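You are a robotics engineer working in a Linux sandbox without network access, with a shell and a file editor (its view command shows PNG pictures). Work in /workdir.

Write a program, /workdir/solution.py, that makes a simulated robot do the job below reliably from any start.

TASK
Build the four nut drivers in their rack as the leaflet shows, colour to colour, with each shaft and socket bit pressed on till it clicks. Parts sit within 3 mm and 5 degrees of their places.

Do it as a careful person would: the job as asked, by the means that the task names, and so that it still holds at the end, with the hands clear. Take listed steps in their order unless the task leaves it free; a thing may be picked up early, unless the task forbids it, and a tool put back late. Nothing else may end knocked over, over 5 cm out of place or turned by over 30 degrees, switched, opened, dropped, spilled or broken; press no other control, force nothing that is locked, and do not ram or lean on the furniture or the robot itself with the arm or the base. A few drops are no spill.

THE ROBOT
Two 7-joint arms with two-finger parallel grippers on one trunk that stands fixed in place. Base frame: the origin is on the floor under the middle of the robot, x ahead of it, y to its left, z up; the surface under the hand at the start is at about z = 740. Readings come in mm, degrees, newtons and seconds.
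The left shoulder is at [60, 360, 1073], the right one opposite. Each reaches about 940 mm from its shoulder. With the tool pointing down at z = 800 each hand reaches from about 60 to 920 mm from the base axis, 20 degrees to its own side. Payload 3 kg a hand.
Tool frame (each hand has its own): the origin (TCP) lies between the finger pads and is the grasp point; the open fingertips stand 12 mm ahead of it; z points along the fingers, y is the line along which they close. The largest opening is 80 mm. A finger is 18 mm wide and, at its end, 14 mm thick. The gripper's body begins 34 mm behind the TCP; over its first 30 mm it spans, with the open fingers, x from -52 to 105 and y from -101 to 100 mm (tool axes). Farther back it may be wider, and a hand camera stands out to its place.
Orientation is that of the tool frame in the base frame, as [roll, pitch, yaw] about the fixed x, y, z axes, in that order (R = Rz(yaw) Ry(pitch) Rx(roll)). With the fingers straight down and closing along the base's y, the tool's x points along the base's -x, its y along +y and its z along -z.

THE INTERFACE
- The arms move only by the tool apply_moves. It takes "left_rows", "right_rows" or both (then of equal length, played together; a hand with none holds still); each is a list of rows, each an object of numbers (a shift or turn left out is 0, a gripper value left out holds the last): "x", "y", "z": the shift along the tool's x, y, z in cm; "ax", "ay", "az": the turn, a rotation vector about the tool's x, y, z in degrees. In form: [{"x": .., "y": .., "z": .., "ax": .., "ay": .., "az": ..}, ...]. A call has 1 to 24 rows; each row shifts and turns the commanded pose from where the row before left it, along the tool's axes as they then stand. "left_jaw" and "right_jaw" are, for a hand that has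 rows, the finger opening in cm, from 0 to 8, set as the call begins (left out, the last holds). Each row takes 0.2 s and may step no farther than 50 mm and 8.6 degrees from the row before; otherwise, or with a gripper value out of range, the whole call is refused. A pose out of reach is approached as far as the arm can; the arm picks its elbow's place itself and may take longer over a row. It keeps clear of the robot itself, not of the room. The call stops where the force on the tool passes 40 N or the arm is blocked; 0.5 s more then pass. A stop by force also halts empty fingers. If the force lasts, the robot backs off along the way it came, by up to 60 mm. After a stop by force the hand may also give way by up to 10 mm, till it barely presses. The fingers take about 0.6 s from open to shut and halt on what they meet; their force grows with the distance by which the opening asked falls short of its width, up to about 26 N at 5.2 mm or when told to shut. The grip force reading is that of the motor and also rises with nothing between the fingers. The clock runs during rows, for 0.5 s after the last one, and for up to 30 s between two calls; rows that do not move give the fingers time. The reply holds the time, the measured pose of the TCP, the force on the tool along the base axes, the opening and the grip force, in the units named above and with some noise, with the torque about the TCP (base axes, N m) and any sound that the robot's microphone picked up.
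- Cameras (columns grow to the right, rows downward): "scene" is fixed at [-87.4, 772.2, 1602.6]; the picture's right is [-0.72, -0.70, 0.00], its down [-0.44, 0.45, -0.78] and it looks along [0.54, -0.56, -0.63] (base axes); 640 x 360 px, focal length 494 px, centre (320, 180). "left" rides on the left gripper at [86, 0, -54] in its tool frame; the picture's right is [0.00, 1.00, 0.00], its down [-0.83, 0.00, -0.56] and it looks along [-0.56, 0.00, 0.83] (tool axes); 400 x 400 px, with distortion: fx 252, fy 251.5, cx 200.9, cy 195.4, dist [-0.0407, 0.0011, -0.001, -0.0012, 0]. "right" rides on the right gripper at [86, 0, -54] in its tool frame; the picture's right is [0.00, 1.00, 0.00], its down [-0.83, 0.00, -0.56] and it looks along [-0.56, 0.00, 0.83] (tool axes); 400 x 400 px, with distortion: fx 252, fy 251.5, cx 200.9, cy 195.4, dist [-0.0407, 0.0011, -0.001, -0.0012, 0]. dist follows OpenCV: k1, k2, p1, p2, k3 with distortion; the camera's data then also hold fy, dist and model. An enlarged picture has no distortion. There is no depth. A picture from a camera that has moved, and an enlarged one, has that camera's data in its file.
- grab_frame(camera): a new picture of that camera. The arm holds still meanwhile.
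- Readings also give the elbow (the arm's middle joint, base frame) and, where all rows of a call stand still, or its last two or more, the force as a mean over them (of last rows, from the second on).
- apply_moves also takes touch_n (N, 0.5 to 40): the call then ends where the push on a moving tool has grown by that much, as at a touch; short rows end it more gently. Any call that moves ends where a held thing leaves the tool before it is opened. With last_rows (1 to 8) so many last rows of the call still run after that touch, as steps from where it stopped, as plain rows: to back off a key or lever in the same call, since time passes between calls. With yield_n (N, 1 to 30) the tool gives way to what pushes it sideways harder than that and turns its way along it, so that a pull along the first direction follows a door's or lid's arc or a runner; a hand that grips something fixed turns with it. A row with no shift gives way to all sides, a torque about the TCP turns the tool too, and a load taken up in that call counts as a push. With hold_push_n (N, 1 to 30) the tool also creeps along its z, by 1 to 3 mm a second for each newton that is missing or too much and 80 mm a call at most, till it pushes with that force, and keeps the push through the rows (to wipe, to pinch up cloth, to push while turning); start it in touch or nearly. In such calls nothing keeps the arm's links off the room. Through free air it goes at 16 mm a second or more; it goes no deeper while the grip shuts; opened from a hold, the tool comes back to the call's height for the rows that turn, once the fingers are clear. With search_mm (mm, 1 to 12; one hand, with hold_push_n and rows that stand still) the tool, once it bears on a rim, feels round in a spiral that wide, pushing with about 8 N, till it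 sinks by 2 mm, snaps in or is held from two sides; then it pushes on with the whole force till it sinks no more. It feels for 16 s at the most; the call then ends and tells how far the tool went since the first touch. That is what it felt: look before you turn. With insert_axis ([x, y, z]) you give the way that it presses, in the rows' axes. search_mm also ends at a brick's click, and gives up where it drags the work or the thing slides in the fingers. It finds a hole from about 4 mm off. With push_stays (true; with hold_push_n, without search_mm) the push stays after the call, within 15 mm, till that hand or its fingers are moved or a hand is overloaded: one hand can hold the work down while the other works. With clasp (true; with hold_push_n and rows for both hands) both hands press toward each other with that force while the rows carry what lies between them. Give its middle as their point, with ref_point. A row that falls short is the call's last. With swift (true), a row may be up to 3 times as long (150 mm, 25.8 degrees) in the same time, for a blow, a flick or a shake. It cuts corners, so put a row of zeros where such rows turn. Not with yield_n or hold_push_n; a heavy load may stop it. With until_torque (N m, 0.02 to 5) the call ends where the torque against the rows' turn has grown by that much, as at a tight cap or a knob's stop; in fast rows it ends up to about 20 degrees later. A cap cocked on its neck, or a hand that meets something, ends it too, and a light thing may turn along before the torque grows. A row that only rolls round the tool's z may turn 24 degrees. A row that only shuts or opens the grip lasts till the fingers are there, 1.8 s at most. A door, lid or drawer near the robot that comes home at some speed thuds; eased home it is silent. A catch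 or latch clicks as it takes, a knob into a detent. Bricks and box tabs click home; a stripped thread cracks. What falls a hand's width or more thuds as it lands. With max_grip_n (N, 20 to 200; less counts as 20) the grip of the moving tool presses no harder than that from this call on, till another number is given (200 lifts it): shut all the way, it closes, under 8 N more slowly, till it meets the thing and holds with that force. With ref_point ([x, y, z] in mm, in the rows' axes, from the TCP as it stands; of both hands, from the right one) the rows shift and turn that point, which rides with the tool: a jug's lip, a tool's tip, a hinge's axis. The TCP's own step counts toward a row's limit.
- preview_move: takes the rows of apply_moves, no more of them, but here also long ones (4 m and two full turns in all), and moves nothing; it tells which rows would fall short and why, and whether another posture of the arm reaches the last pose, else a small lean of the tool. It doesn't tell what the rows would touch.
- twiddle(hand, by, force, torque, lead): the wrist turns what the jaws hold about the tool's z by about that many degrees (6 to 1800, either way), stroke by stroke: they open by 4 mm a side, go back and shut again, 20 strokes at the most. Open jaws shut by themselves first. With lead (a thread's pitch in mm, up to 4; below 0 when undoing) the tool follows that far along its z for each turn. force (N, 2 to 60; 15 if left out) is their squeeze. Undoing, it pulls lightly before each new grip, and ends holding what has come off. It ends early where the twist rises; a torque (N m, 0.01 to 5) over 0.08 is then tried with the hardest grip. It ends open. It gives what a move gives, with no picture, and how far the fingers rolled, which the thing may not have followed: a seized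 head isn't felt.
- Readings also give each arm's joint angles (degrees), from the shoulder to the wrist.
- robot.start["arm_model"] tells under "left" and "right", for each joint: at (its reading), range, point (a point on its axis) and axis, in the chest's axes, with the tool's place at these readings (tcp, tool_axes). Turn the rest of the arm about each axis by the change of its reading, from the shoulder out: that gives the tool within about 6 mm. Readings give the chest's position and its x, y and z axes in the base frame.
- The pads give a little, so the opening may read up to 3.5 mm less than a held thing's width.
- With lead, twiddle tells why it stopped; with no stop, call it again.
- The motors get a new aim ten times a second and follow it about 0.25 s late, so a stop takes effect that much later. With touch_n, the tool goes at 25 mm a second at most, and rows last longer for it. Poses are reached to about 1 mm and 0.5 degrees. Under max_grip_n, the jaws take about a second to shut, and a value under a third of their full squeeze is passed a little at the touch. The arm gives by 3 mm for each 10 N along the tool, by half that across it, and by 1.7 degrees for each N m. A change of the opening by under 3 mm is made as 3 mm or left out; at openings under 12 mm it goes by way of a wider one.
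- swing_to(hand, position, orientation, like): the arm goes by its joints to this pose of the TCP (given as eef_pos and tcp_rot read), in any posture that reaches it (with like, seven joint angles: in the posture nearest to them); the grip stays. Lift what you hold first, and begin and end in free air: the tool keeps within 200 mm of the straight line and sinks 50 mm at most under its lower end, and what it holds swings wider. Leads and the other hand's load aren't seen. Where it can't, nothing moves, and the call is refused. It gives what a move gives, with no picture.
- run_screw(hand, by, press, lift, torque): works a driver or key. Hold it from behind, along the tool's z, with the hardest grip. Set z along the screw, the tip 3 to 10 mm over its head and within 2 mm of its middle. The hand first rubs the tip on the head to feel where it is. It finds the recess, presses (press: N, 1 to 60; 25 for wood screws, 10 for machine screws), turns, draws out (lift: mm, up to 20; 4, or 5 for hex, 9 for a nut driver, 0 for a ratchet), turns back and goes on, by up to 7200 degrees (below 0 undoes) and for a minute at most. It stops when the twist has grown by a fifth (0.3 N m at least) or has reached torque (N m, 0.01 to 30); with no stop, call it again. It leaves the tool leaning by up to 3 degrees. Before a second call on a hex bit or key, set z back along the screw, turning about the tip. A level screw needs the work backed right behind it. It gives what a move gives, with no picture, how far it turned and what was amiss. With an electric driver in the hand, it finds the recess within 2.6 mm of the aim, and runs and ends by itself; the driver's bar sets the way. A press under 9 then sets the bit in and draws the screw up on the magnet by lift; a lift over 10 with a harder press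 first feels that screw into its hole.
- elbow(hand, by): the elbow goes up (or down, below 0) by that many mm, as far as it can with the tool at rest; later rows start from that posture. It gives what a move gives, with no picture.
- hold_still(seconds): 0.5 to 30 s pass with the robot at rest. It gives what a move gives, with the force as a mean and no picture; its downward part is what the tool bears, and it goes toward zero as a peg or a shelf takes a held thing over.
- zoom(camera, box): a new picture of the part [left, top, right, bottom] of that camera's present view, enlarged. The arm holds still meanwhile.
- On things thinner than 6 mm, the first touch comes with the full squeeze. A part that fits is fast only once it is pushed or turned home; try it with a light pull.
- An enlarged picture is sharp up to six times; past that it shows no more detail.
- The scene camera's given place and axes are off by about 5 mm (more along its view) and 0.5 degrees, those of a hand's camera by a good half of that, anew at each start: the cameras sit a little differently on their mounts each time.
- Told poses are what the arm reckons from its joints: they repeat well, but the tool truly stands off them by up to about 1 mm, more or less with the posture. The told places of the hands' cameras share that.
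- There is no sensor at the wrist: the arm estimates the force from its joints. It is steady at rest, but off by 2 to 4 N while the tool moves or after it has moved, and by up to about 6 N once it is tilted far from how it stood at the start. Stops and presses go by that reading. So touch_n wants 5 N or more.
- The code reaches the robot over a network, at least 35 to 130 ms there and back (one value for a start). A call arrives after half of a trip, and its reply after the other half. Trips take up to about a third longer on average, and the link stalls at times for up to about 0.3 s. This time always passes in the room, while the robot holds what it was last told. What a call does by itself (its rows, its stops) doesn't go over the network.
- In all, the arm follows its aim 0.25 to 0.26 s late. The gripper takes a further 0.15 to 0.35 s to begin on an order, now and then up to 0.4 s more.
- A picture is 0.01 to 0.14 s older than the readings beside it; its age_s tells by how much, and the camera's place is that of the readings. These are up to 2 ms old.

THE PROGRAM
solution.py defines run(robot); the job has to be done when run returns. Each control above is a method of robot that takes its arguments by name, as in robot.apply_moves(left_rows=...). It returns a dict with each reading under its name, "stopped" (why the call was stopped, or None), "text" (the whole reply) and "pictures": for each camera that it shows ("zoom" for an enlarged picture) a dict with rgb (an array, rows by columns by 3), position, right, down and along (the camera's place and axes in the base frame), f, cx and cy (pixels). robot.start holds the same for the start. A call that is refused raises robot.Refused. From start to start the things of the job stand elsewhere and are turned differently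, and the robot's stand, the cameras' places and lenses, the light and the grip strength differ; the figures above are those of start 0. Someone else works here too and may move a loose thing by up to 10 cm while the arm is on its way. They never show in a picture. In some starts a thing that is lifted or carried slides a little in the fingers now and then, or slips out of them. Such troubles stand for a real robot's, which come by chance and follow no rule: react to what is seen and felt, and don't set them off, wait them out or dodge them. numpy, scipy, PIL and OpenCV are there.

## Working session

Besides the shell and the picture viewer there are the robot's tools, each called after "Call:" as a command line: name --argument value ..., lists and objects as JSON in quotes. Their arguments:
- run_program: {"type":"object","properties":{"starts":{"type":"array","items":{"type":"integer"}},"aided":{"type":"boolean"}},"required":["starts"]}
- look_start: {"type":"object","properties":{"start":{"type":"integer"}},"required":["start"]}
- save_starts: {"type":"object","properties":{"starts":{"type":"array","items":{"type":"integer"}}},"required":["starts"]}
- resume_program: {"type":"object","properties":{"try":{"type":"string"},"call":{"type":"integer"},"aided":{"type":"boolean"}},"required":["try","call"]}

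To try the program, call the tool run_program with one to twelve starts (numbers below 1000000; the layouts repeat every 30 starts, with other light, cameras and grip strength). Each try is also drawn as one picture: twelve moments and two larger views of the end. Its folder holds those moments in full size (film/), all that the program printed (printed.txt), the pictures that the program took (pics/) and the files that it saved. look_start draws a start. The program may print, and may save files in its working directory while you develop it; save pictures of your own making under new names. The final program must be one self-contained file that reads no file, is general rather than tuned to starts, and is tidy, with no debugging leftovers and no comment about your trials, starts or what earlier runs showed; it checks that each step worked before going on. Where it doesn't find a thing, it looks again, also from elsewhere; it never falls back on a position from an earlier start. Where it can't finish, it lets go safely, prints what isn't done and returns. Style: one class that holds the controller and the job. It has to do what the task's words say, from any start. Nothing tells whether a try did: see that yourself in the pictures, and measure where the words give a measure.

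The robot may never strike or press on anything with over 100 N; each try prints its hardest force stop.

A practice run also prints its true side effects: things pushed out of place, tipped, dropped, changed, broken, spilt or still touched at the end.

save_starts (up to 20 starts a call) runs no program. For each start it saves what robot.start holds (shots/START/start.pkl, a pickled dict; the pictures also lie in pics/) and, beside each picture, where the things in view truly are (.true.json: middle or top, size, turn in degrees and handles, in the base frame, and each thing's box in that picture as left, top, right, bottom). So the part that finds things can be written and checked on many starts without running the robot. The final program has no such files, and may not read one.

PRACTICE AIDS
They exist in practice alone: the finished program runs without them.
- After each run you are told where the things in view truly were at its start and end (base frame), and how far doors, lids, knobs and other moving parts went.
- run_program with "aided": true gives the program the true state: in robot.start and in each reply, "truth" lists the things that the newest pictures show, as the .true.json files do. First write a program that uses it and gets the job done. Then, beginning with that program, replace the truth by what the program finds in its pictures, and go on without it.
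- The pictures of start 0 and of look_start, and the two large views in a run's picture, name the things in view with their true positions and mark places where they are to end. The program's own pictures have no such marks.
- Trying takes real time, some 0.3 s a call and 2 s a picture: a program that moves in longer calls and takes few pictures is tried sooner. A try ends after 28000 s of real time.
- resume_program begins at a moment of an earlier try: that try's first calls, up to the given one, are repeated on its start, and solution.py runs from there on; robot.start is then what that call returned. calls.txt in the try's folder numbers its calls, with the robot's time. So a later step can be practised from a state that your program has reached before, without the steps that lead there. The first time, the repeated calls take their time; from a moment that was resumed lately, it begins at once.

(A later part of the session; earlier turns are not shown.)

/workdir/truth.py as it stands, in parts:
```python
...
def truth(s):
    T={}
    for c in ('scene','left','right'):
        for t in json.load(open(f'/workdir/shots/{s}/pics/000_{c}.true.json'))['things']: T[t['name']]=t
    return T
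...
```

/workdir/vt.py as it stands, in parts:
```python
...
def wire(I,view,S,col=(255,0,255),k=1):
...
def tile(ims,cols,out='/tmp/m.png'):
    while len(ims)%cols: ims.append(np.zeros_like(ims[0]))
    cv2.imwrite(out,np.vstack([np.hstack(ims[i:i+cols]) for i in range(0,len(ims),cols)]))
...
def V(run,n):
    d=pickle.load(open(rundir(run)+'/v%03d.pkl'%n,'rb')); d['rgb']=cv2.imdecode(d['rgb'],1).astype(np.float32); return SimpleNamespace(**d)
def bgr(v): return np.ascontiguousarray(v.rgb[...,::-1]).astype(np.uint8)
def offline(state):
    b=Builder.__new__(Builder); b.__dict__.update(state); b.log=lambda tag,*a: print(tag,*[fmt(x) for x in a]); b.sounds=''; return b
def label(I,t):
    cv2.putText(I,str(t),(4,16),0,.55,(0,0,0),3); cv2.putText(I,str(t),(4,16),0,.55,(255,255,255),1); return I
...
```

```bash
cd /workdir && python sm.py 28 | sed -e 's/build it slipped out of the fingers/slip/g; s/search it is nowhere to be seen/NOWHERE/g; s/build //g' | cut -c1-1500
```

```text
== 028_start60 Not in place: the green bit.
drops 7 t 1340.4 cpu 113.112361999
#162 rh DROP; #164 rh slip; #271 ys DROP; #273 ys slip; #280 ys shove; #283 ys it is not where it was; #290 ys shove; #293 ys it is not where it was; #300 ys shove; #303 ys it is not where it was; #401 bs shove; #438 ys put down; #456 ys DROP; #458 ys slip; #522 yb DROP; #524 yb slip; #593 gb put down; #632 gb DROP; #634 gb slip; #644 gb no hand gets at it++; #653 rb DROP; #655 rb slip; #677 rb DROP; #679 rb slip; #743 bb it is not where it was; #765 bb put down; #818 bb no hand gets at it+++; #836 bb move_aside no hand gets at it+++; #836 bb no hand gets at it+++++++; #851 bb move_aside no hand gets at it+++; #851 bb no hand gets at it+++++++
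== 028_start63 All four nut drivers are built in their rack.
drops 4 t 1164.0 cpu 166.104007509
#109 gh DROP; #111 gh slip; #174 rh DROP; #176 rh slip; #194 rh DROP; #196 rh slip; #487 gb put down; #616 bb put down; #655 bb DROP; #657 bb slip; #676 bb put down
== 028_start66 Not in place: the blue bit.
drops 6 t 1294.8 cpu 163.03538307
#64 rb put down; #245 bh DROP; #247 bh slip; #497 gb DROP; #499 gb slip; #539 gb DROP; #541 gb slip; #573 gb put down; #636 rb DROP; #638 rb slip; #658 rb DROP; #660 rb slip; #725 bb it is not where it was; #746 bb put down; #781 bb DROP; #783 bb slip; #807 bb no hand gets at it+++++; #822 bb move_aside no hand gets at it+++; #822 bb no hand gets at it+++++++; #837 bb move_aside no hand gets at it+++; #837 bb no hand gets at it+++++++
== 028_start67 Not in place: the red bit.
drops 4 t 1881.1 cpu 223.990703941
#65 yh DROP; #67 yh slip; #170 rh DROP; #172 rh slip; #191 rh DROP; #193 rh slip; #230 rh the fingers missed it; #558 rb it is not where it was; #582 rb put down; #604 rb slip; #621 rb it is not where it was+; #663 bb put down; #702 bb slip; #721 bb DROP; #723 bb slip; #745 bb put down; #806 rb it is not where it was+++++++++++++++++++
== 028_start70 Not in place: the yellow shaft, the yellow bit, the blue bit.
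drops 7 t 1799.3 cpu 204.860228522
#74 yh DROP; #76 yh slip; #98 gh DROP; #100 gh slip; #117 gh DROP; #119 gh slip+; #324 ys its place does not look as it should; #326 ys DROP; #328 ys slip; #365 ys DROP; #367 ys slip; #376 ys shove; #381 ys it is not where it was; #479 bs shove; #484 bs it is not where it was; #496 bs shove+; #524 bs it is not where it was; #535 bs shove; #539 bs it is not where it was; #661 bb put down; #679 bb DROP; #681 bb slip; #700 bb DROP; #702 bb slip; #753 bb NOWHERE++; #867 bb shove; #871 bb it is not where it was; #881 bb shove; #885 bb it is not where it was; #897 bb shove; #901 bb it is not where it was; #913 bb shove; #917 bb it is not where it was; #927 bb shove; #931 bb it is not where it was; #941 bb shove; #945 bb it is not where it was; #955 bb shove; #959 bb it is not where it was; #969 bb shove; #973 bb it is not where it was; #1000 bb shove; #1004 bb it is not where it was; #1014 bb shove; #1018 bb it is not where it was; #1028 bb shove; #1032 bb it is not where it was; #1044 bb shove; #1048 bb it is not where it was; #1058 bb shove; #1062 bb it is not where it was; #1074 bb shove; #1078 bb it is not where it was; #1088 bb shove+; #1117 bb it is not where it was
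== 028_start71 All four nut drivers are built in their rack.
drops 3 t 1225.3 cpu 167.668437199
#68 rb put down; #418 yb put down; #492 gb DROP; #494 gb slip; #519 gb swing refused: [115.8 -7.0 -74.5 147.8 -22.8 28.3 31.4]; #519 gb the right arm finds no way; #524 gb swing refused: [111.7 -12.3 -70.0 142.8 -14.3 46.9 8.1]; #524 gb the right arm finds no way; #527 gb swing refused: [113.6 -7.9 -73.6 137.7 0.8 58.5 -12.1]; #527 gb the right arm finds no way; #531 gb swing refused: [117.7 -9.3 -78.7 130.2 1.6 71.9 -19.6]; #532 gb swing refused: [113.9 -7.3 -75.1 129.9 3.1 72.2 -20.0]+; #534 gb the right arm finds no way; #540 gb put down; #559 rb DROP; #561 rb slip; #583 rb put down; #658 bb DROP; #660 bb slip; #687 bb put down
== 028_start74 All four nut drivers are built in their rack.
drops 7 t 1377.8 cpu 126.48435492
#78 yh DROP; #80 yh slip; #109 yh put down; #115 yh no hand gets at it; #129 yh put down; #135 yh no hand gets at it; #147 yh DROP; #149 yh slip; #267 bh DROP; #269 bh slip; #343 yh DROP; #345 yh slip; #386 yh DROP; #388 yh slip; #426 yh no way; #426 yh the left hand has no clear way; #561 bs DROP; #563 bs slip; #587 bs put down; #713 gb DROP; #715 gb slip
== 028_start75 All four nut drivers are built in their rack.
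drops 5 t 1129.6 cpu 105.224114706
#152 rh DROP; #154 rh slip; #224 bh DROP; #226 bh slip; #420 yb DROP; #422 yb slip; #504 gb DROP; #506 gb slip; #525 gb DROP; #527 gb slip; #552 gb put down
== 028_start76 Not in place: the red bit, the blue bit.
drops 4 t 1357.0 cpu 444.095119922
#62 rb DROP; #64 rb move_aside it slipped out of the fingers; #75 rb move_aside it is not where it was; #113 yh DROP; #115 yh slip; #229 bh DROP; #231 bh slip; #295 bh move_aside no hand gets at it+; #370 rs slip; #560 gb no hand gets at it+++; #573 bb put down; #615 bb DROP; #617 bb slip; #664 bb NOWHERE++; #761 bb no hand gets at it+++; #776 bb move_aside no hand gets at it+++; #776 bb no hand gets at it+++++++; #790 bb move_aside no hand gets at it+++; #790 bb no hand gets at it+++++++
== 028_start77 Not in place: the yellow handle, the yellow shaft, the yellow bit, the blue bit.
drops 6 t 1054.3 cpu 294.661028469
#49 bb move_aside it is not where it was; #63 bb touched+; #66 bb move_aside the fingers met something; #106 yh DROP; #108 yh slip; #119 yh it is not where it was; #154 yh DROP; #156 yh slip; #189 yh DROP; #191 yh slip; #212 gh DROP; #214 gh slip; #354 bh no hand gets at it+++; #354 bh move_aside no hand gets at it+; #459 gb DROP; #461 gb slip; #481 gb put down; #502 gb DROP; #504 gb slip; #524 gb put down; #623 rb no hand gets at it+++++++; #636 rb move_aside no hand gets at it+; #636 rb no hand gets at it+++++++; #636 rb move_aside no hand gets at it+; #636 rb no hand gets at it+++++++; #648 rb move_aside no hand gets at it+; #648 rb no hand gets at it+++++++; #648 rb move_aside no hand gets at it+; #648 rb no hand gets at it+++++++
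== 028_start78 Not in place: the red bit.
drops 4 t 1322.1 cpu 300.434394459
#53 rb move_aside the fingers missed it; #67 rb move_aside no hand gets at it; #225 bh DROP; #227 bh slip; #282 bh move_aside no hand gets at it+; #392 bs DROP; #394 bs slip; #405 bs shove+; #462 bs put down; #468 bs it is not where it was; #543 yb put down; #560 yb DROP; #562 yb slip; #633 gb put down; #651 gb DROP; #653 gb slip; #708 gb no hand gets at it+++; #761 bb no hand gets at it+++; #778 bb move_aside no hand gets at it+++; #778 bb no hand gets at it+++++++; #793 bb move_aside no hand gets at it+++; #793 bb no hand gets at it+++++++
== 028_start80 Not in place: the yellow shaft, the yellow bit.
drops 7 t 1566.8 cpu 283.216470626
#68 yh DROP; #70 yh slip; #103 yh put down; #122 yh slip; #168 yh DROP; #170 yh slip; #208 yh DROP; #210 yh slip; #323 bh DROP; #325 bh slip; #334 bh no hand gets at it++; #364 yh DROP; #366 yh slip; #394 yh put down; #450 yh no hand gets at it+++++++; #462 gs DROP; #464 gs slip; #531 rs no hand gets at it+++; #549 gb put down; #587 gb DROP; #589 gb slip; #619 gb put down; #695 rb put down; #777 bh put down; #834 bh no hand gets at it+++; #868 bs no hand gets at it+++; #882 bb put down; #952 bb no hand gets at it+++++++
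```

```bash
cd /workdir && python sm.py 28.77 0 80 | sed 's/np.float64//g' | cut -c1-250 | tail -n 28; echo; python sm.py 28.78 0 70 | sed 's/np.float64//g' | cut -c1-250 | tail -n 12
```

```text
#29 v15 t38 leaflet: ([772.7 -60.7 740.] [0. 0. -3.5]) 2.7
#29 v15 t38 strays: <yellow bit unseen None ax None m []> [[0.1 [577.4 -112.3 757.]]]
#33 v17 t43 identify: <yellow bit [577.8 -111.7 756.3] ax [0.1 0.9 -0.0] m [(0.8), (0.8)]> [[b 0.3] [b 0.5] [b 0.8] [b 0.8]] -0.8 TRUE [578.0, -113.0, 756.0] tilt 90 err [0.0 2.7 0.2]
#33 v17 t43 found: <yellow bit [578.0 -111.6 755.8] ax [-0.1 -0.9 0.] m [(0.8), (0.8)]> TRUE [578.0, -113.0, 756.0] tilt 90 err [-0.1 -0.1 -0.1]
#33 v17 t43 strays: <green bit unseen None ax None m []> [[0.1 [571.5 -157.7 757.]]]
#37 v19 t50 identify: <green bit [569.8 -157.4 758.2] ax [-0.9 -0.1 0.0] m [(0.9), (0.8)]> [[b 0.4] [b 0.4] [b 0.8] [b 0.8]] -0.7 TRUE [572.0, -158.0, 757.0] tilt 90 err [-3.6 0.3 1.3]
#37 v19 t50 found: <green bit [570.4 -157.4 756.6] ax [0.9 0.1 -0.] m [(0.9), (0.8)]> TRUE [572.0, -158.0, 757.0] tilt 90 err [-0.0 0.7 -0.3]
#37 v19 t50 strays: <red bit unseen None ax None m []> [[0.4 [500.7 -236.1 757.]]]
#41 v21 t58 identify: <red bit [498.5 -237.0 756.1] ax [-0.8 0.5 0.0] m [(0.9), (0.8)]> [[b 0.3] [s 0.4] [b 0.8] [b 0.8]] -0.7 TRUE [501.0, -238.0, 755.0] tilt 90 err [-3.7 1.7 1.1]
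#41 v21 t58 found: <red bit [499.0 -237.1 755.1] ax [0.8 -0.5 -0.] m [(0.8), (0.8)]> TRUE [501.0, -238.0, 755.0] tilt 90 err [-0.6 0.0 0.1]
#41 v21 t58 strays: <blue bit unseen None ax None m []> [[1.1 [736.6 -11.5 757.]]]
#45 v23 t64 identify: <blue bit [728.4 -9.4 755.2] ax [-0.9 -0.0 0.3] m [(0.7), (0.6)]> [[b 0.2] [b 0.2] [b 0.4] [b 0.6]] -0.0 TRUE [731.0, -10.0, 754.0] tilt 117 err [-4. 0.4 1.6]
#45 v23 t64 found: <blue bit [728.0 -9.4 756.1] ax [0.8 0.0 -0.4] m [(0.8), (0.8)]> TRUE [731.0, -10.0, 754.0] tilt 117 err [-1.5 0.6 1.4]
#45 v23 t64 plan: <blue bit loose [728.0 -9.4 756.1] ax [0.8 0.0 -0.4] m []> right False -10.9 ([729.7 -9.3 762.4] [180. -2.3 -176.2]) 30.2 12.5 [11.4 0. 1.9] TRUE [731.0, -10.0, 754.0] tilt 117 err [-1.5 0.6 1.4]
#49 v24 t77 refit: <blue bit loose [730.2 -12.3 756.1] ax [0.8 0.0 -0.4] m [(0.0)]> ([718.2 -10.0 761.0] [180. -63.7 3.8]) TRUE [761.0, -24.0, 749.0] tilt 90 err [-29.3 11.7 6.5]
#49 v24 t77 SETBACK: move_aside it is not where it was
#53 v25 t85 strays: <blue bit unseen [728.0 -9.4 756.1] ax [0.8 0.0 -0.4] m [(0.0)]> [[0.2 [759.3 -18.4 757.]] [1.6 [794.2 -121.1 757.]]] TRUE [761.0, -24.0, 749.0] tilt 90 err [-31.5 14.6 6.4]
#57 v27 t93 identify: <blue bit [759.7 -21.9 750.3] ax [0.6 -0.7 -0.0] m [(0.8), (0.8)]> [[b 0.3] [b 0.3] [b 0.4] [b 0.8]] 0.7 TRUE [761.0, -24.0, 749.0] tilt 90 err [-0.2 0.9 1.3]
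#57 v27 t93 found: <blue bit [760.3 -21.7 749.1] ax [0.6 -0.7 -0.] m [(0.8), (0.9)]> TRUE [761.0, -24.0, 749.0] tilt 90 err [0.2 1.0 0.1]
#57 v27 t93 plan: <blue bit loose [760.3 -21.7 749.1] ax [0.6 -0.7 -0.] m [(0.0)]> right False -37.8 ([753.7 -13.8 757.0] [-175. 3.3 -170.3]) 42.7 1.5 [0.7 1.3 7.8] TRUE [761.0, -24.0, 749.0] tilt 90 err [0.2 1.0 0.1]
#61 v28 t104 refit: <blue bit loose [760.6 -21.8 749.0] ax [0.6 -0.7 -0.0] m [(0.8)]> ([753.7 -13.6 749.1] [-178.7 -90. -52.3]) TRUE [761.0, -24.0, 749.0] tilt 90 err [0.6 1.0 0.0]
#63 v28 t107 touched: right [754.6 -13.1 768.0] [-175.3 3.2 -169.9] F [-0.4 -1.9 2.4] w 43.0 STOP9
#65 v28 t110 touched: right [753.9 -13.0 768.0] [-175.3 3.5 -169.4] F [0.2 -1.2 2.5] w 43.0 STOP6
#66 v28 t111 SETBACK: move_aside the fingers met something
#72 v29 t121 strays: <blue bit unseen [760.6 -21.8 749.0] ax [0.6 -0.7 -0.0] m [(0.8)]> [[0.1 [759.5 -18.6 757.]]] TRUE [761.0, -24.0, 749.0] tilt 90 err [0.6 1.0 0.0]
#77 v31 t130 identify: <blue bit [759.5 -22.2 750.0] ax [0.6 -0.7 -0.0] m [(0.9), (0.8)]> [[b 0.3] [b 0.3] [b 0.6] [b 0.9]] 0.7 TRUE [761.0, -24.0, 749.0] tilt 90 err [-0.4 0.6 1.0]
#77 v31 t130 found: <blue bit [760.0 -22.1 749.1] ax [0.6 -0.7 -0.] m [(0.9), (0.8)]> TRUE [761.0, -24.0, 749.0] tilt 90 err [-0. 0.6 0.1]
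#77 v31 t130 plan: <yellow handle loose [626.1 140.4 761.8] ax [1. 0. 0.0] m [(0.8)]> left True -6.4 ([640.1 140.4 763.9] [180. 0.4 -179.9]) 38.0 55.0 [55. -0. 2.] TRUE [630.0, 140.0, 762.0] tilt 90 err [1.1 0.4 -0.0]

#42 v21 t67 strays: <blue bit unseen None ax None m []> [[0.3 [427.2 -324.8 757.]]]
#46 v23 t80 identify: <blue bit [429.1 -322.9 760.0] ax [0.0 1. -0.0] m [(0.8), (0.9)]> [[b 0.4] [b 0.4] [b 0.4] [b 0.9]] 0.7 TRUE [430.0, -320.0, 758.0] tilt 90 err [-0.7 -1.4 2.0]
#46 v23 t80 found: <blue bit [428.6 -323.4 758.1] ax [0.1 1. -0.] m [(0.9), (0.8)]> TRUE [430.0, -320.0, 758.0] tilt 90 err [-1.1 -1.9 0.1]
#46 v23 t80 plan: <red bit loose [654.4 -394.6 746.1] ax [-0.5 0.8 0.] m []> right False -42.0 ([642.2 -384.3 756.2] [180. 28. -177.2]) 39.7 23.5 [-10.3 -20.3 17.0] TRUE [654.0, -393.0, 746.0] tilt 90 err [-0.3 -0.3 0.1]
#49 v24 t98 refit: <red bit loose [655.9 -394.2 746.1] ax [-0.5 0.8 0.] m [(0.8)]> ([660.3 -403.8 746.1] [0.6 -90. -57.8]) TRUE [654.0, -393.0, 746.0] tilt 90 err [1.1 -0.0 0.1]
#52 v24 t103 grip: right [643.5 -384.4 755.9] [179.9 28.0 -175.6] F [0.6 0.8 -0.8] w 0.0
#53 v24 t104 SETBACK: move_aside the fingers missed it
#59 v25 t112 strays: <red bit unseen [655.9 -394.2 746.1] ax [-0.5 0.8 0.] m [(0.8)]> [[0.7 [667.1 -398.8 757.]]] TRUE [672.0, -393.0, 746.0] tilt 90 err [-16.9 -0.0 0.1]
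#67 v28 t121 identify: <red bit [670.7 -394.6 747.9] ax [-0.3 0.9 -0.0] m [(0.9), (0.6)]> [[b 0.2] [b 0.7] [b 0.7] [b 0.8]] 0.6 TRUE [672.0, -393.0, 746.0] tilt 90 err [-1.7 -0.2 1.8]
#67 v28 t121 found: <red bit [670.9 -394.7 746.1] ax [-0.3 0.9 -0.] m [(0.8), (0.7)]> TRUE [672.0, -393.0, 746.0] tilt 90 err [-1.6 -0.3 0.1]
#67 v28 t121 SETBACK: move_aside no hand gets at it
#67 v28 t121 plan: <yellow handle loose [525.3 191.0 761.8] ax [1. 0. 0.0] m [(0.8)]> left True -5.9 ([539.3 191.0 763.9] [180. 0.5 -179.8]) 38.0 55.0 [55. -0. 2.] TRUE [530.0, 190.0, 762.0] tilt 90 err [0.3 1.0 -0.0]
```

```bash
cd /workdir && cat > /tmp/a.py <<'E'
from vt import *
ims=[]
for r,n in (('28.77',25),('28.77',28),('28.77',29),('28.78',24),('28.78',25),('28.78',27)):
    v=V(r,n); b=offline(v.world); I=bgr(v).copy(); I=cv2.resize(I,None,fx=1.3,fy=1.3); wire(I,v,b.clutter,k=1.3); ims.append(label(I,'%s %d'%(r,n)))
tile(ims,3)
for r in ('28.77','28.78'):
    v=V(r,28); print(v.world['clutter'][:2,:2], len(v.world['clutter']), v.world['board']); print([(k,t['centre'],t.get('size')) for k,t in v.truth.items() if 'leaf' in k or 'shirt' in k])
E
python /tmp/a.py
```

```text
[[[842.46 -64.96 872.85]
  [  5.5  218.   155.  ]]

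 [[902.55 -68.63 800.  ]
  [ 70.   218.    60.  ]]] 12 (array([600.29, -68.32, 749.  ]), array([[ 1.,  0.,  0.],
       [-0.,  1., -0.],
       [-0.,  0.,  1.]]))
[('nut driver leaflet', [870.0, -70.0, 873.0], [420.0, 193.0, 265.0]), ('yellow t-shirt', [873.0, -521.0, 772.0], None)]
[[[741.05  12.74 872.85]
  [  5.5  218.   155.  ]]

 [[800.67  21.12 800.  ]
  [ 70.   218.    60.  ]]] 20 (array([499.43, -20.14, 749.  ]), array([[ 1.,  0.,  0.],
       [-0.,  1., -0.],
       [-0.,  0.,  1.]]))
[('nut driver leaflet', [765.0, 17.0, 873.0], [420.0, 193.0, 265.0]), ('yellow t-shirt', [773.0, -471.0, 772.0], None)]
```

View /tmp/m.png

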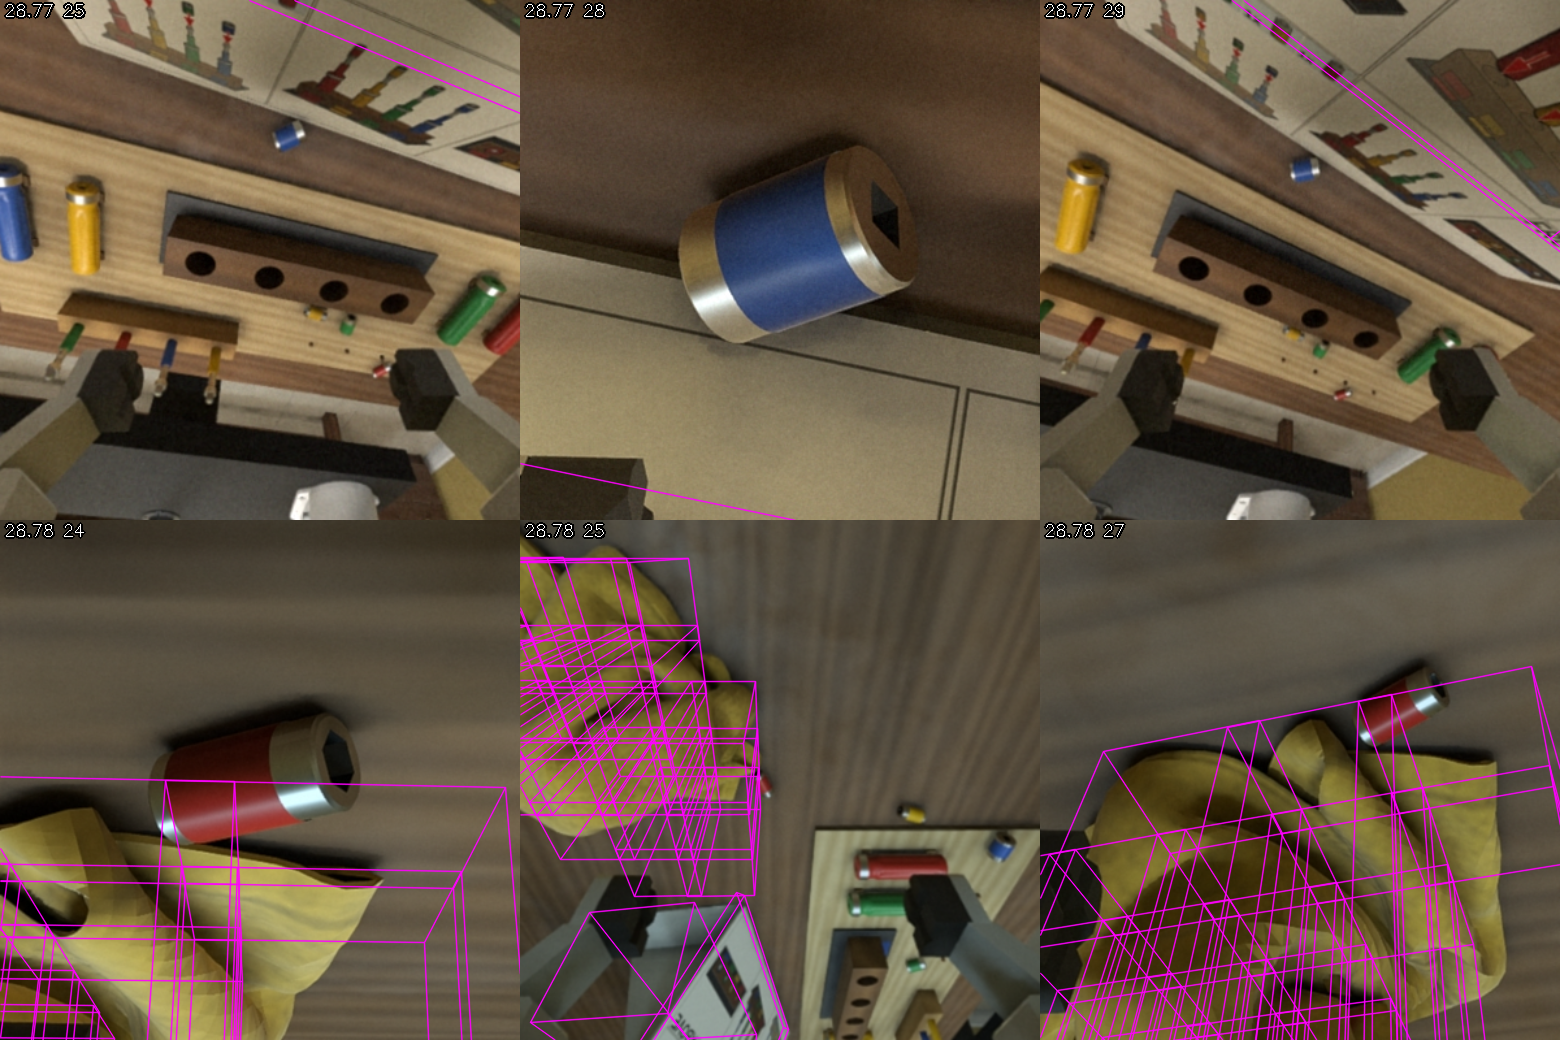

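```bash
cd /workdir && s() { python sm.py "$@" | sed 's/np.float64//g' | cut -c1-230; }; s 28.67 604 640; echo ...; s 28.67 795 830; echo; s 28.76 615 665 | head -20;  s 28.76 55 100 'red bit|SETB'
```

```text
#604 v107 t953 swing (IK diff [5. -2. 3. -9. -24. -8. 54.] late -0.6): right [466.5 -137.0 914.8] [119.0 43.8 -135.0] F [-0.8 0.2 -1.7] w 0.0 snapthud stopped (right hand): the held thing left the tool; the commanded pose
#604 v107 t953 SETBACK: build it slipped out of the fingers
#607 v108 t958 strays: <red bit unseen [466.5 -137. 740.] ax [1. 0. 0.] m [(0.9)]> [[0.5 [441.6 61.1 757.]]] TRUE [437.0, 62.0, 755.0] tilt 90 err [31. -199. -15.]
#616 v110 t975 identify: <red bit [438.2 63.3 755.1] ax [-0.8 -0.5 0.0] m [(0.8), (0.7)]> [[b 0.4] [b 0.7] [b 0.8] [b 0.8]] 0.9 TRUE [437.0, 62.0, 755.0] tilt 90 err [-0.0 0.5 0.2]
#616 v110 t975 found: <red bit [438.2 63.4 755.1] ax [-0.8 -0.5 0.] m [(0.7), (0.8)]> TRUE [437.0, 62.0, 755.0] tilt 90 err [0.0 0.6 0.1]
#616 v110 t975 plan: <red bit loose [438.2 63.4 755.1] ax [-0.8 -0.5 0.] m [(0.9)]> left False -16.1 ([436.4 62.5 764.5] [177.4 2.3 137.6]) 39.3 12.5 [-3.1 12.0 10.1] TRUE [437.0, 62.0, 755.0] tilt 90 err [0.0 0.6 0.1]
#621 v111 t987 refit: <red bit loose [438.2 63.4 755.1] ax [-0.8 -0.5 0.] m [None]> ([447.5 69.4 755.1] [2.4 -90. 30.5]) TRUE [437.0, 62.0, 755.0] tilt 90 err [0.0 0.6 0.1]
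#621 v111 t987 SETBACK: build it is not where it was
#625 v112 t992 strays: <red bit unseen [438.2 63.4 755.1] ax [-0.8 -0.5 0.] m [None]> [[0.3 [439.6 62.8 757.]]] TRUE [437.0, 62.0, 755.0] tilt 90 err [0.0 0.6 0.1]
#631 v114 t1002 identify: <red bit [438.1 63.3 754.6] ax [0.8 0.5 -0.0] m [(0.8), (0.8)]> [[b 0.6] [b 0.8] [b 0.8] [b 0.8]] -0.8 TRUE [437.0, 62.0, 755.0] tilt 90 err [2.4 2.1 -0.3]
#631 v114 t1002 found: <red bit [438.2 63.3 755.1] ax [-0.8 -0.5 0.] m [(0.8), (0.8)]> TRUE [437.0, 62.0, 755.0] tilt 90 err [-0.0 0.5 0.1]
#631 v114 t1002 plan: <red bit loose [438.2 63.3 755.1] ax [-0.8 -0.5 0.] m [None]> left False -16.2 ([436.3 62.5 764.5] [177.4 2.3 136.7]) 39.3 12.5 [-3.1 12.0 10.1] TRUE [437.0, 62.0, 755.0] tilt 90 err [-0.0 0.5 0.1]
#636 v115 t1015 refit: <red bit loose [438.2 63.3 755.1] ax [-0.8 -0.5 0.] m [None]> ([447.5 69.1 755.1] [1. -90. 31.1]) TRUE [437.0, 62.0, 755.0] tilt 90 err [-0.0 0.5 0.1]
#636 v115 t1015 SETBACK: build it is not where it was
#640 v116 t1020 strays: <red bit unseen [438.2 63.3 755.1] ax [-0.8 -0.5 0.] m [None]> [[0.4 [439.9 62.7 757.]]] TRUE [437.0, 62.0, 755.0] tilt 90 err [-0.0 0.5 0.1]
...
#795 v140 t1261 turn 3.6: right [545.3 -64.5 937.6] [-179.8 -0.6 -38.9] F [-1.1 0.5 10.6] w 17.5
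#796 v140 t1263 press -0.5: right [546.0 -63.6 933.5] [-179.5 -0.7 -38.9] F [-2.3 -0.1 20.8] w 17.5 snap
#797 v140 t1264 eased -0.3: right [544.4 -64.7 933.7] [180.0 -0.8 -39.0] F [-1.1 1.1 6.0] w 17.5 snap
#801 v141 t1268 sits: <blue bit [544.9 -66.4 920.2] ax [-0.0 0.0 1.] m [(0.9)]> [0.4 -0.2 -0.7] TRUE [546.0, -66.0, 923.0] tilt 0 err [-1.0 -0.4 -1.2]
#801 v141 t1268 plan: <red bit loose [438.3 63.2 755.1] ax [-0.8 -0.5 0.] m [None]> left False -16.0 ([436.4 62.3 764.5] [177.4 2.3 137.3]) 39.3 12.5 [-3.1 12.0 10.1] TRUE [437.0, 62.0, 755.0] tilt 90 err [0.0 0.4 0.1]
#806 v142 t1280 refit: <red bit loose [438.3 63.2 755.1] ax [-0.8 -0.5 0.] m [None]> ([447.5 69.1 755.1] [1.1 -90. 31.5]) TRUE [437.0, 62.0, 755.0] tilt 90 err [0.0 0.4 0.1]
#806 v142 t1280 SETBACK: build it is not where it was
#810 v143 t1285 strays: <red bit unseen [438.3 63.2 755.1] ax [-0.8 -0.5 0.] m [None]> [[0.4 [439.3 62.9 757.]]] TRUE [437.0, 62.0, 755.0] tilt 90 err [0.0 0.4 0.1]
#816 v145 t1296 identify: <red bit [438.1 63.3 754.7] ax [-0.8 -0.5 0.0] m [(0.8), (0.7)]> [[b 0.3] [b 0.8] [b 0.8] [b 0.8]] 0.8 TRUE [437.0, 62.0, 755.0] tilt 90 err [-0.1 0.5 -0.2]
#816 v145 t1296 found: <red bit [438.2 63.3 755.1] ax [-0.8 -0.5 0.] m [(0.8), (0.8)]> TRUE [437.0, 62.0, 755.0] tilt 90 err [0.0 0.5 0.1]
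#816 v145 t1296 plan: <red bit loose [438.2 63.3 755.1] ax [-0.8 -0.5 0.] m [None]> left False -16.2 ([436.4 62.5 764.5] [177.4 2.3 136.9]) 39.3 12.5 [-3.1 12.0 10.1] TRUE [437.0, 62.0, 755.0] tilt 90 err [0.0 0.5 0.1]
#821 v146 t1308 refit: <red bit loose [438.2 63.3 755.1] ax [-0.8 -0.5 0.] m [None]> ([447.6 69.2 755.1] [1.1 -90. 31.2]) TRUE [437.0, 62.0, 755.0] tilt 90 err [0.0 0.5 0.1]
#821 v146 t1308 SETBACK: build it is not where it was
#825 v147 t1313 strays: <red bit unseen [438.2 63.3 755.1] ax [-0.8 -0.5 0.] m [None]> [[0.4 [439.6 62.8 757.]]] TRUE [437.0, 62.0, 755.0] tilt 90 err [0.0 0.5 0.1]

#615 v108 t993 DROP: <blue bit held [573.0 133.5 948.8] ax [0.0 -0.0 1.] m [(0.7), (0.7)]> right ([579.9 119.9 993.5] [178.3 0.2 -139.8]) TRUE [580.0, 121.0, 979.0] tilt 2 err [-6.9 12.5 -28.6]
#617 v108 t995 SETBACK: build it slipped out of the fingers
#621 v109 t1003 strays: <blue bit unseen [580.1 119.7 740.] ax [1. 0. 0.] m [(0.7), (0.7)]> [] TRUE [581.0, 121.0, 761.0] tilt 0 err [0.6 -1.3 -21.]
#623 v110 t1006 strays: <blue bit unseen [580.1 119.7 740.] ax [1. 0. 0.] m [(0.7), (0.7)]> [] TRUE [581.0, 121.0, 761.0] tilt 0 err [0.6 -1.3 -21.]
#625 v111 t1010 strays: <blue bit unseen [580.1 119.7 740.] ax [1. 0. 0.] m [(0.7), (0.7)]> [] TRUE [581.0, 121.0, 761.0] tilt 0 err [0.6 -1.3 -21.]
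#627 v112 t1012 strays: <blue bit unseen [580.1 119.7 740.] ax [1. 0. 0.] m [(0.7), (0.7)]> [[2.4 [573.4 121.9 757.]]] TRUE [581.0, 121.0, 761.0] tilt 0 err [0.6 -1.3 -21.]
#632 v114 t1021 strays: <blue bit unseen [580.1 119.7 740.] ax [1. 0. 0.] m [(0.7), (0.7)]> [[1.6 [812.2 92.2 757.]]] TRUE [581.0, 121.0, 761.0] tilt 0 err [0.6 -1.3 -21.]
#640 v116 t1035 strays: <blue bit unseen [580.1 119.7 740.] ax [1. 0. 0.] m [(0.7), (0.7)]> [[0.8 [577.2 115.9 757.]]] TRUE [581.0, 121.0, 761.0] tilt 0 err [0.6 -1.3 -21.]
#648 v118 t1049 strays: <blue bit unseen [580.1 119.7 740.] ax [1. 0. 0.] m [(0.7), (0.7)]> [] TRUE [581.0, 121.0, 761.0] tilt 0 err [0.6 -1.3 -21.]
#650 v119 t1051 strays: <blue bit unseen [580.1 119.7 740.] ax [1. 0. 0.] m [(0.7), (0.7)]> [] TRUE [581.0, 121.0, 761.0] tilt 0 err [0.6 -1.3 -21.]
#652 v120 t1054 strays: <blue bit unseen [580.1 119.7 740.] ax [1. 0. 0.] m [(0.7), (0.7)]> [] TRUE [581.0, 121.0, 761.0] tilt 0 err [0.6 -1.3 -21.]
#654 v121 t1058 strays: <blue bit unseen [580.1 119.7 740.] ax [1. 0. 0.] m [(0.7), (0.7)]> [] TRUE [581.0, 121.0, 761.0] tilt 0 err [0.6 -1.3 -21.]
#656 v122 t1061 strays: <blue bit unseen [580.1 119.7 740.] ax [1. 0. 0.] m [(0.7), (0.7)]> [] TRUE [581.0, 121.0, 761.0] tilt 0 err [0.6 -1.3 -21.]
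#658 v123 t1064 strays: <blue bit unseen [580.1 119.7 740.] ax [1. 0. 0.] m [(0.7), (0.7)]> [] TRUE [581.0, 121.0, 761.0] tilt 0 err [0.6 -1.3 -21.]
#660 v124 t1067 strays: <blue bit unseen [580.1 119.7 740.] ax [1. 0. 0.] m [(0.7), (0.7)]> [] TRUE [581.0, 121.0, 761.0] tilt 0 err [0.6 -1.3 -21.]
#662 v125 t1070 strays: <blue bit unseen [580.1 119.7 740.] ax [1. 0. 0.] m [(0.7), (0.7)]> [[1.3 [581.2 116.1 757.]]] TRUE [581.0, 121.0, 761.0] tilt 0 err [0.6 -1.3 -21.]
#664 v126 t1073 strays: <blue bit unseen [580.1 119.7 740.] ax [1. 0. 0.] m [(0.7), (0.7)]> [] TRUE [581.0, 121.0, 761.0] tilt 0 err [0.6 -1.3 -21.]
#664 v126 t1073 SETBACK: search it is nowhere to be seen
#55 v24 t102 refit: <red bit loose [758.1 126.9 746.0] ax [-0.1 0.9 0.] m [(0.9)]> ([758.8 115.9 746.1] [-0.2 -90. -82.6]) TRUE [757.0, 128.0, 746.0] tilt 90 err [0.9 0.4 0.0]
#62 v24 t112 DROP: <red bit held [758.1 126.9 746.0] ax [-0.1 0.9 0.] m [(0.9)]> left ([676.6 110.2 838.7] [-178.8 -0.2 167.1]) TRUE [676.0, 110.0, 831.0] tilt 91 err [81.9 18.4 -84.9]
#64 v24 t114 SETBACK: move_aside it slipped out of the fingers
#67 v25 t120 strays: <red bit unseen [677.1 109.9 740.] ax [1. 0. 0.] m [(0.9)]> [[1.6 [848.6 194.0 757.]] [0.8 [836.6 192.4 757.]] [0.0 [673. 104.9 757.]]] TRUE [677.0, 108.0, 760.0] tilt 90 err [1.6 1.9 -20.]
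#71 v27 t125 identify: <red bit [677.2 106.4 761.4] ax [0.2 0.9 0.0] m [(0.8), (0.8)]> [[s 0.3] [b 0.6] [b 0.8] [b 0.8]] 0.8 TRUE [677.0, 108.0, 760.0] tilt 90 err [0.5 -0.0 1.4]
#71 v27 t125 found: <red bit [676.6 105.6 759.6] ax [0.2 0.9 0.] m [(0.8), (0.8)]> TRUE [677.0, 108.0, 760.0] tilt 90 err [-0.0 -0.9 -0.4]
#71 v27 t125 plan: <red bit loose [676.6 105.6 759.6] ax [0.2 0.9 0.] m [(0.9)]> left False -22.9 ([682.4 107.3 767.1] [180. 0. -176.9]) 39.3 12.5 [8.7 -12.0 7.5] TRUE [677.0, 108.0, 760.0] tilt 90 err [-0.0 -0.9 -0.4]
#75 v28 t140 refit: <red bit loose [676.6 105.6 759.6] ax [0.2 0.9 0.] m [None]> ([674.3 94.8 759.6] [-0.7 -90. -101.2]) TRUE [677.0, 108.0, 760.0] tilt 90 err [-0.0 -0.9 -0.4]
#75 v28 t140 SETBACK: move_aside it is not where it was
#80 v29 t148 strays: <red bit unseen [676.6 105.6 759.6] ax [0.2 0.9 0.] m [None]> [[2.0 [847.5 196.3 757.]] [0.8 [836.6 193.9 757.]] [0.1 [672.8 105.4 757.]]] TRUE [677.0, 108.0, 760.0] tilt 90 err [-0.0 -0.9 -0.4]
#84 v31 t152 identify: <red bit [677.1 106.8 762.1] ax [-0.2 -0.9 -0.0] m [(0.8), (0.8)]> [[b 0.3] [b 0.7] [b 0.7] [b 0.8]] -0.8 TRUE [677.0, 108.0, 760.0] tilt 90 err [-0.2 -2.5 2.0]
#84 v31 t152 found: <red bit [676.2 106.1 759.6] ax [0.2 0.9 0.] m [(0.8), (0.8)]> TRUE [677.0, 108.0, 760.0] tilt 90 err [-0.4 -0.4 -0.4]
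```

```bash
cd /workdir && python vt.py 28.67 4 111 108 28.76 28 109-115 125 118; s() { python sm.py "$@" | sed 's/np.float64//g' | cut -c1-230; }; s 28.76 84 99 | head; s 28.70 98 175 'yellow handle|SETB|touch|DROP' | head -30
```

```text
#84 v31 t152 identify: <red bit [677.1 106.8 762.1] ax [-0.2 -0.9 -0.0] m [(0.8), (0.8)]> [[b 0.3] [b 0.7] [b 0.7] [b 0.8]] -0.8 TRUE [677.0, 108.0, 760.0] tilt 90 err [-0.2 -2.5 2.0]
#84 v31 t152 found: <red bit [676.2 106.1 759.6] ax [0.2 0.9 0.] m [(0.8), (0.8)]> TRUE [677.0, 108.0, 760.0] tilt 90 err [-0.4 -0.4 -0.4]
#84 v31 t152 plan: <yellow handle loose [624. 289.8 761.8] ax [1. -0. 0.0] m [(0.8)]> left True -6.2 ([637.9 289.7 763.9] [180. 0.4 179.9]) 38.0 55.0 [55. -0. 2.] TRUE [630.0, 290.0, 762.0] tilt 90 err [-1. -0.2 -0.0]
#88 v32 t161 refit: <yellow handle loose [625.6 290.0 761.7] ax [1. -0.0 -0.] m [(0.8)]> ([584.5 289.9 761.6] [0.1 -89.6 179.8]) TRUE [630.0, 290.0, 762.0] tilt 90 err [0.6 -0.0 -0.3]
#91 v32 t166 grip: left [639.8 290.0 763.1] [-179.9 -0.2 179.4] F [-0.7 -1.3 0.8] w 24.8
#93 v32 t168 meeting: [([669.8 200.2 884.] [180. 75. 90.])] -5.2
#98 v29 t163 DROP: <green handle held [575.8 -229.6 761.6] ax [1. -0. -0.] m [(0.7)]> right ([576.2 -170.2 884.5] [123.7 35.8 -159.2]) TRUE [568.0, -172.0, 878.0] tilt 54 err [12.8 -57.7 -116.3]
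#100 v29 t166 SETBACK: build it slipped out of the fingers
#117 v33 t190 DROP: <green handle held [512.6 -133.8 761.7] ax [-0.4 0.8 -0.0] m [(0.8)]> right ([510.8 -126.9 828.5] [178.6 4.4 -72.7]) TRUE [514.0, -138.0, 822.0] tilt 85 err [-3.6 8.6 -60.3]
#119 v33 t192 SETBACK: build it slipped out of the fingers
#136 v37 t215 SETBACK: build it slipped out of the fingers
```

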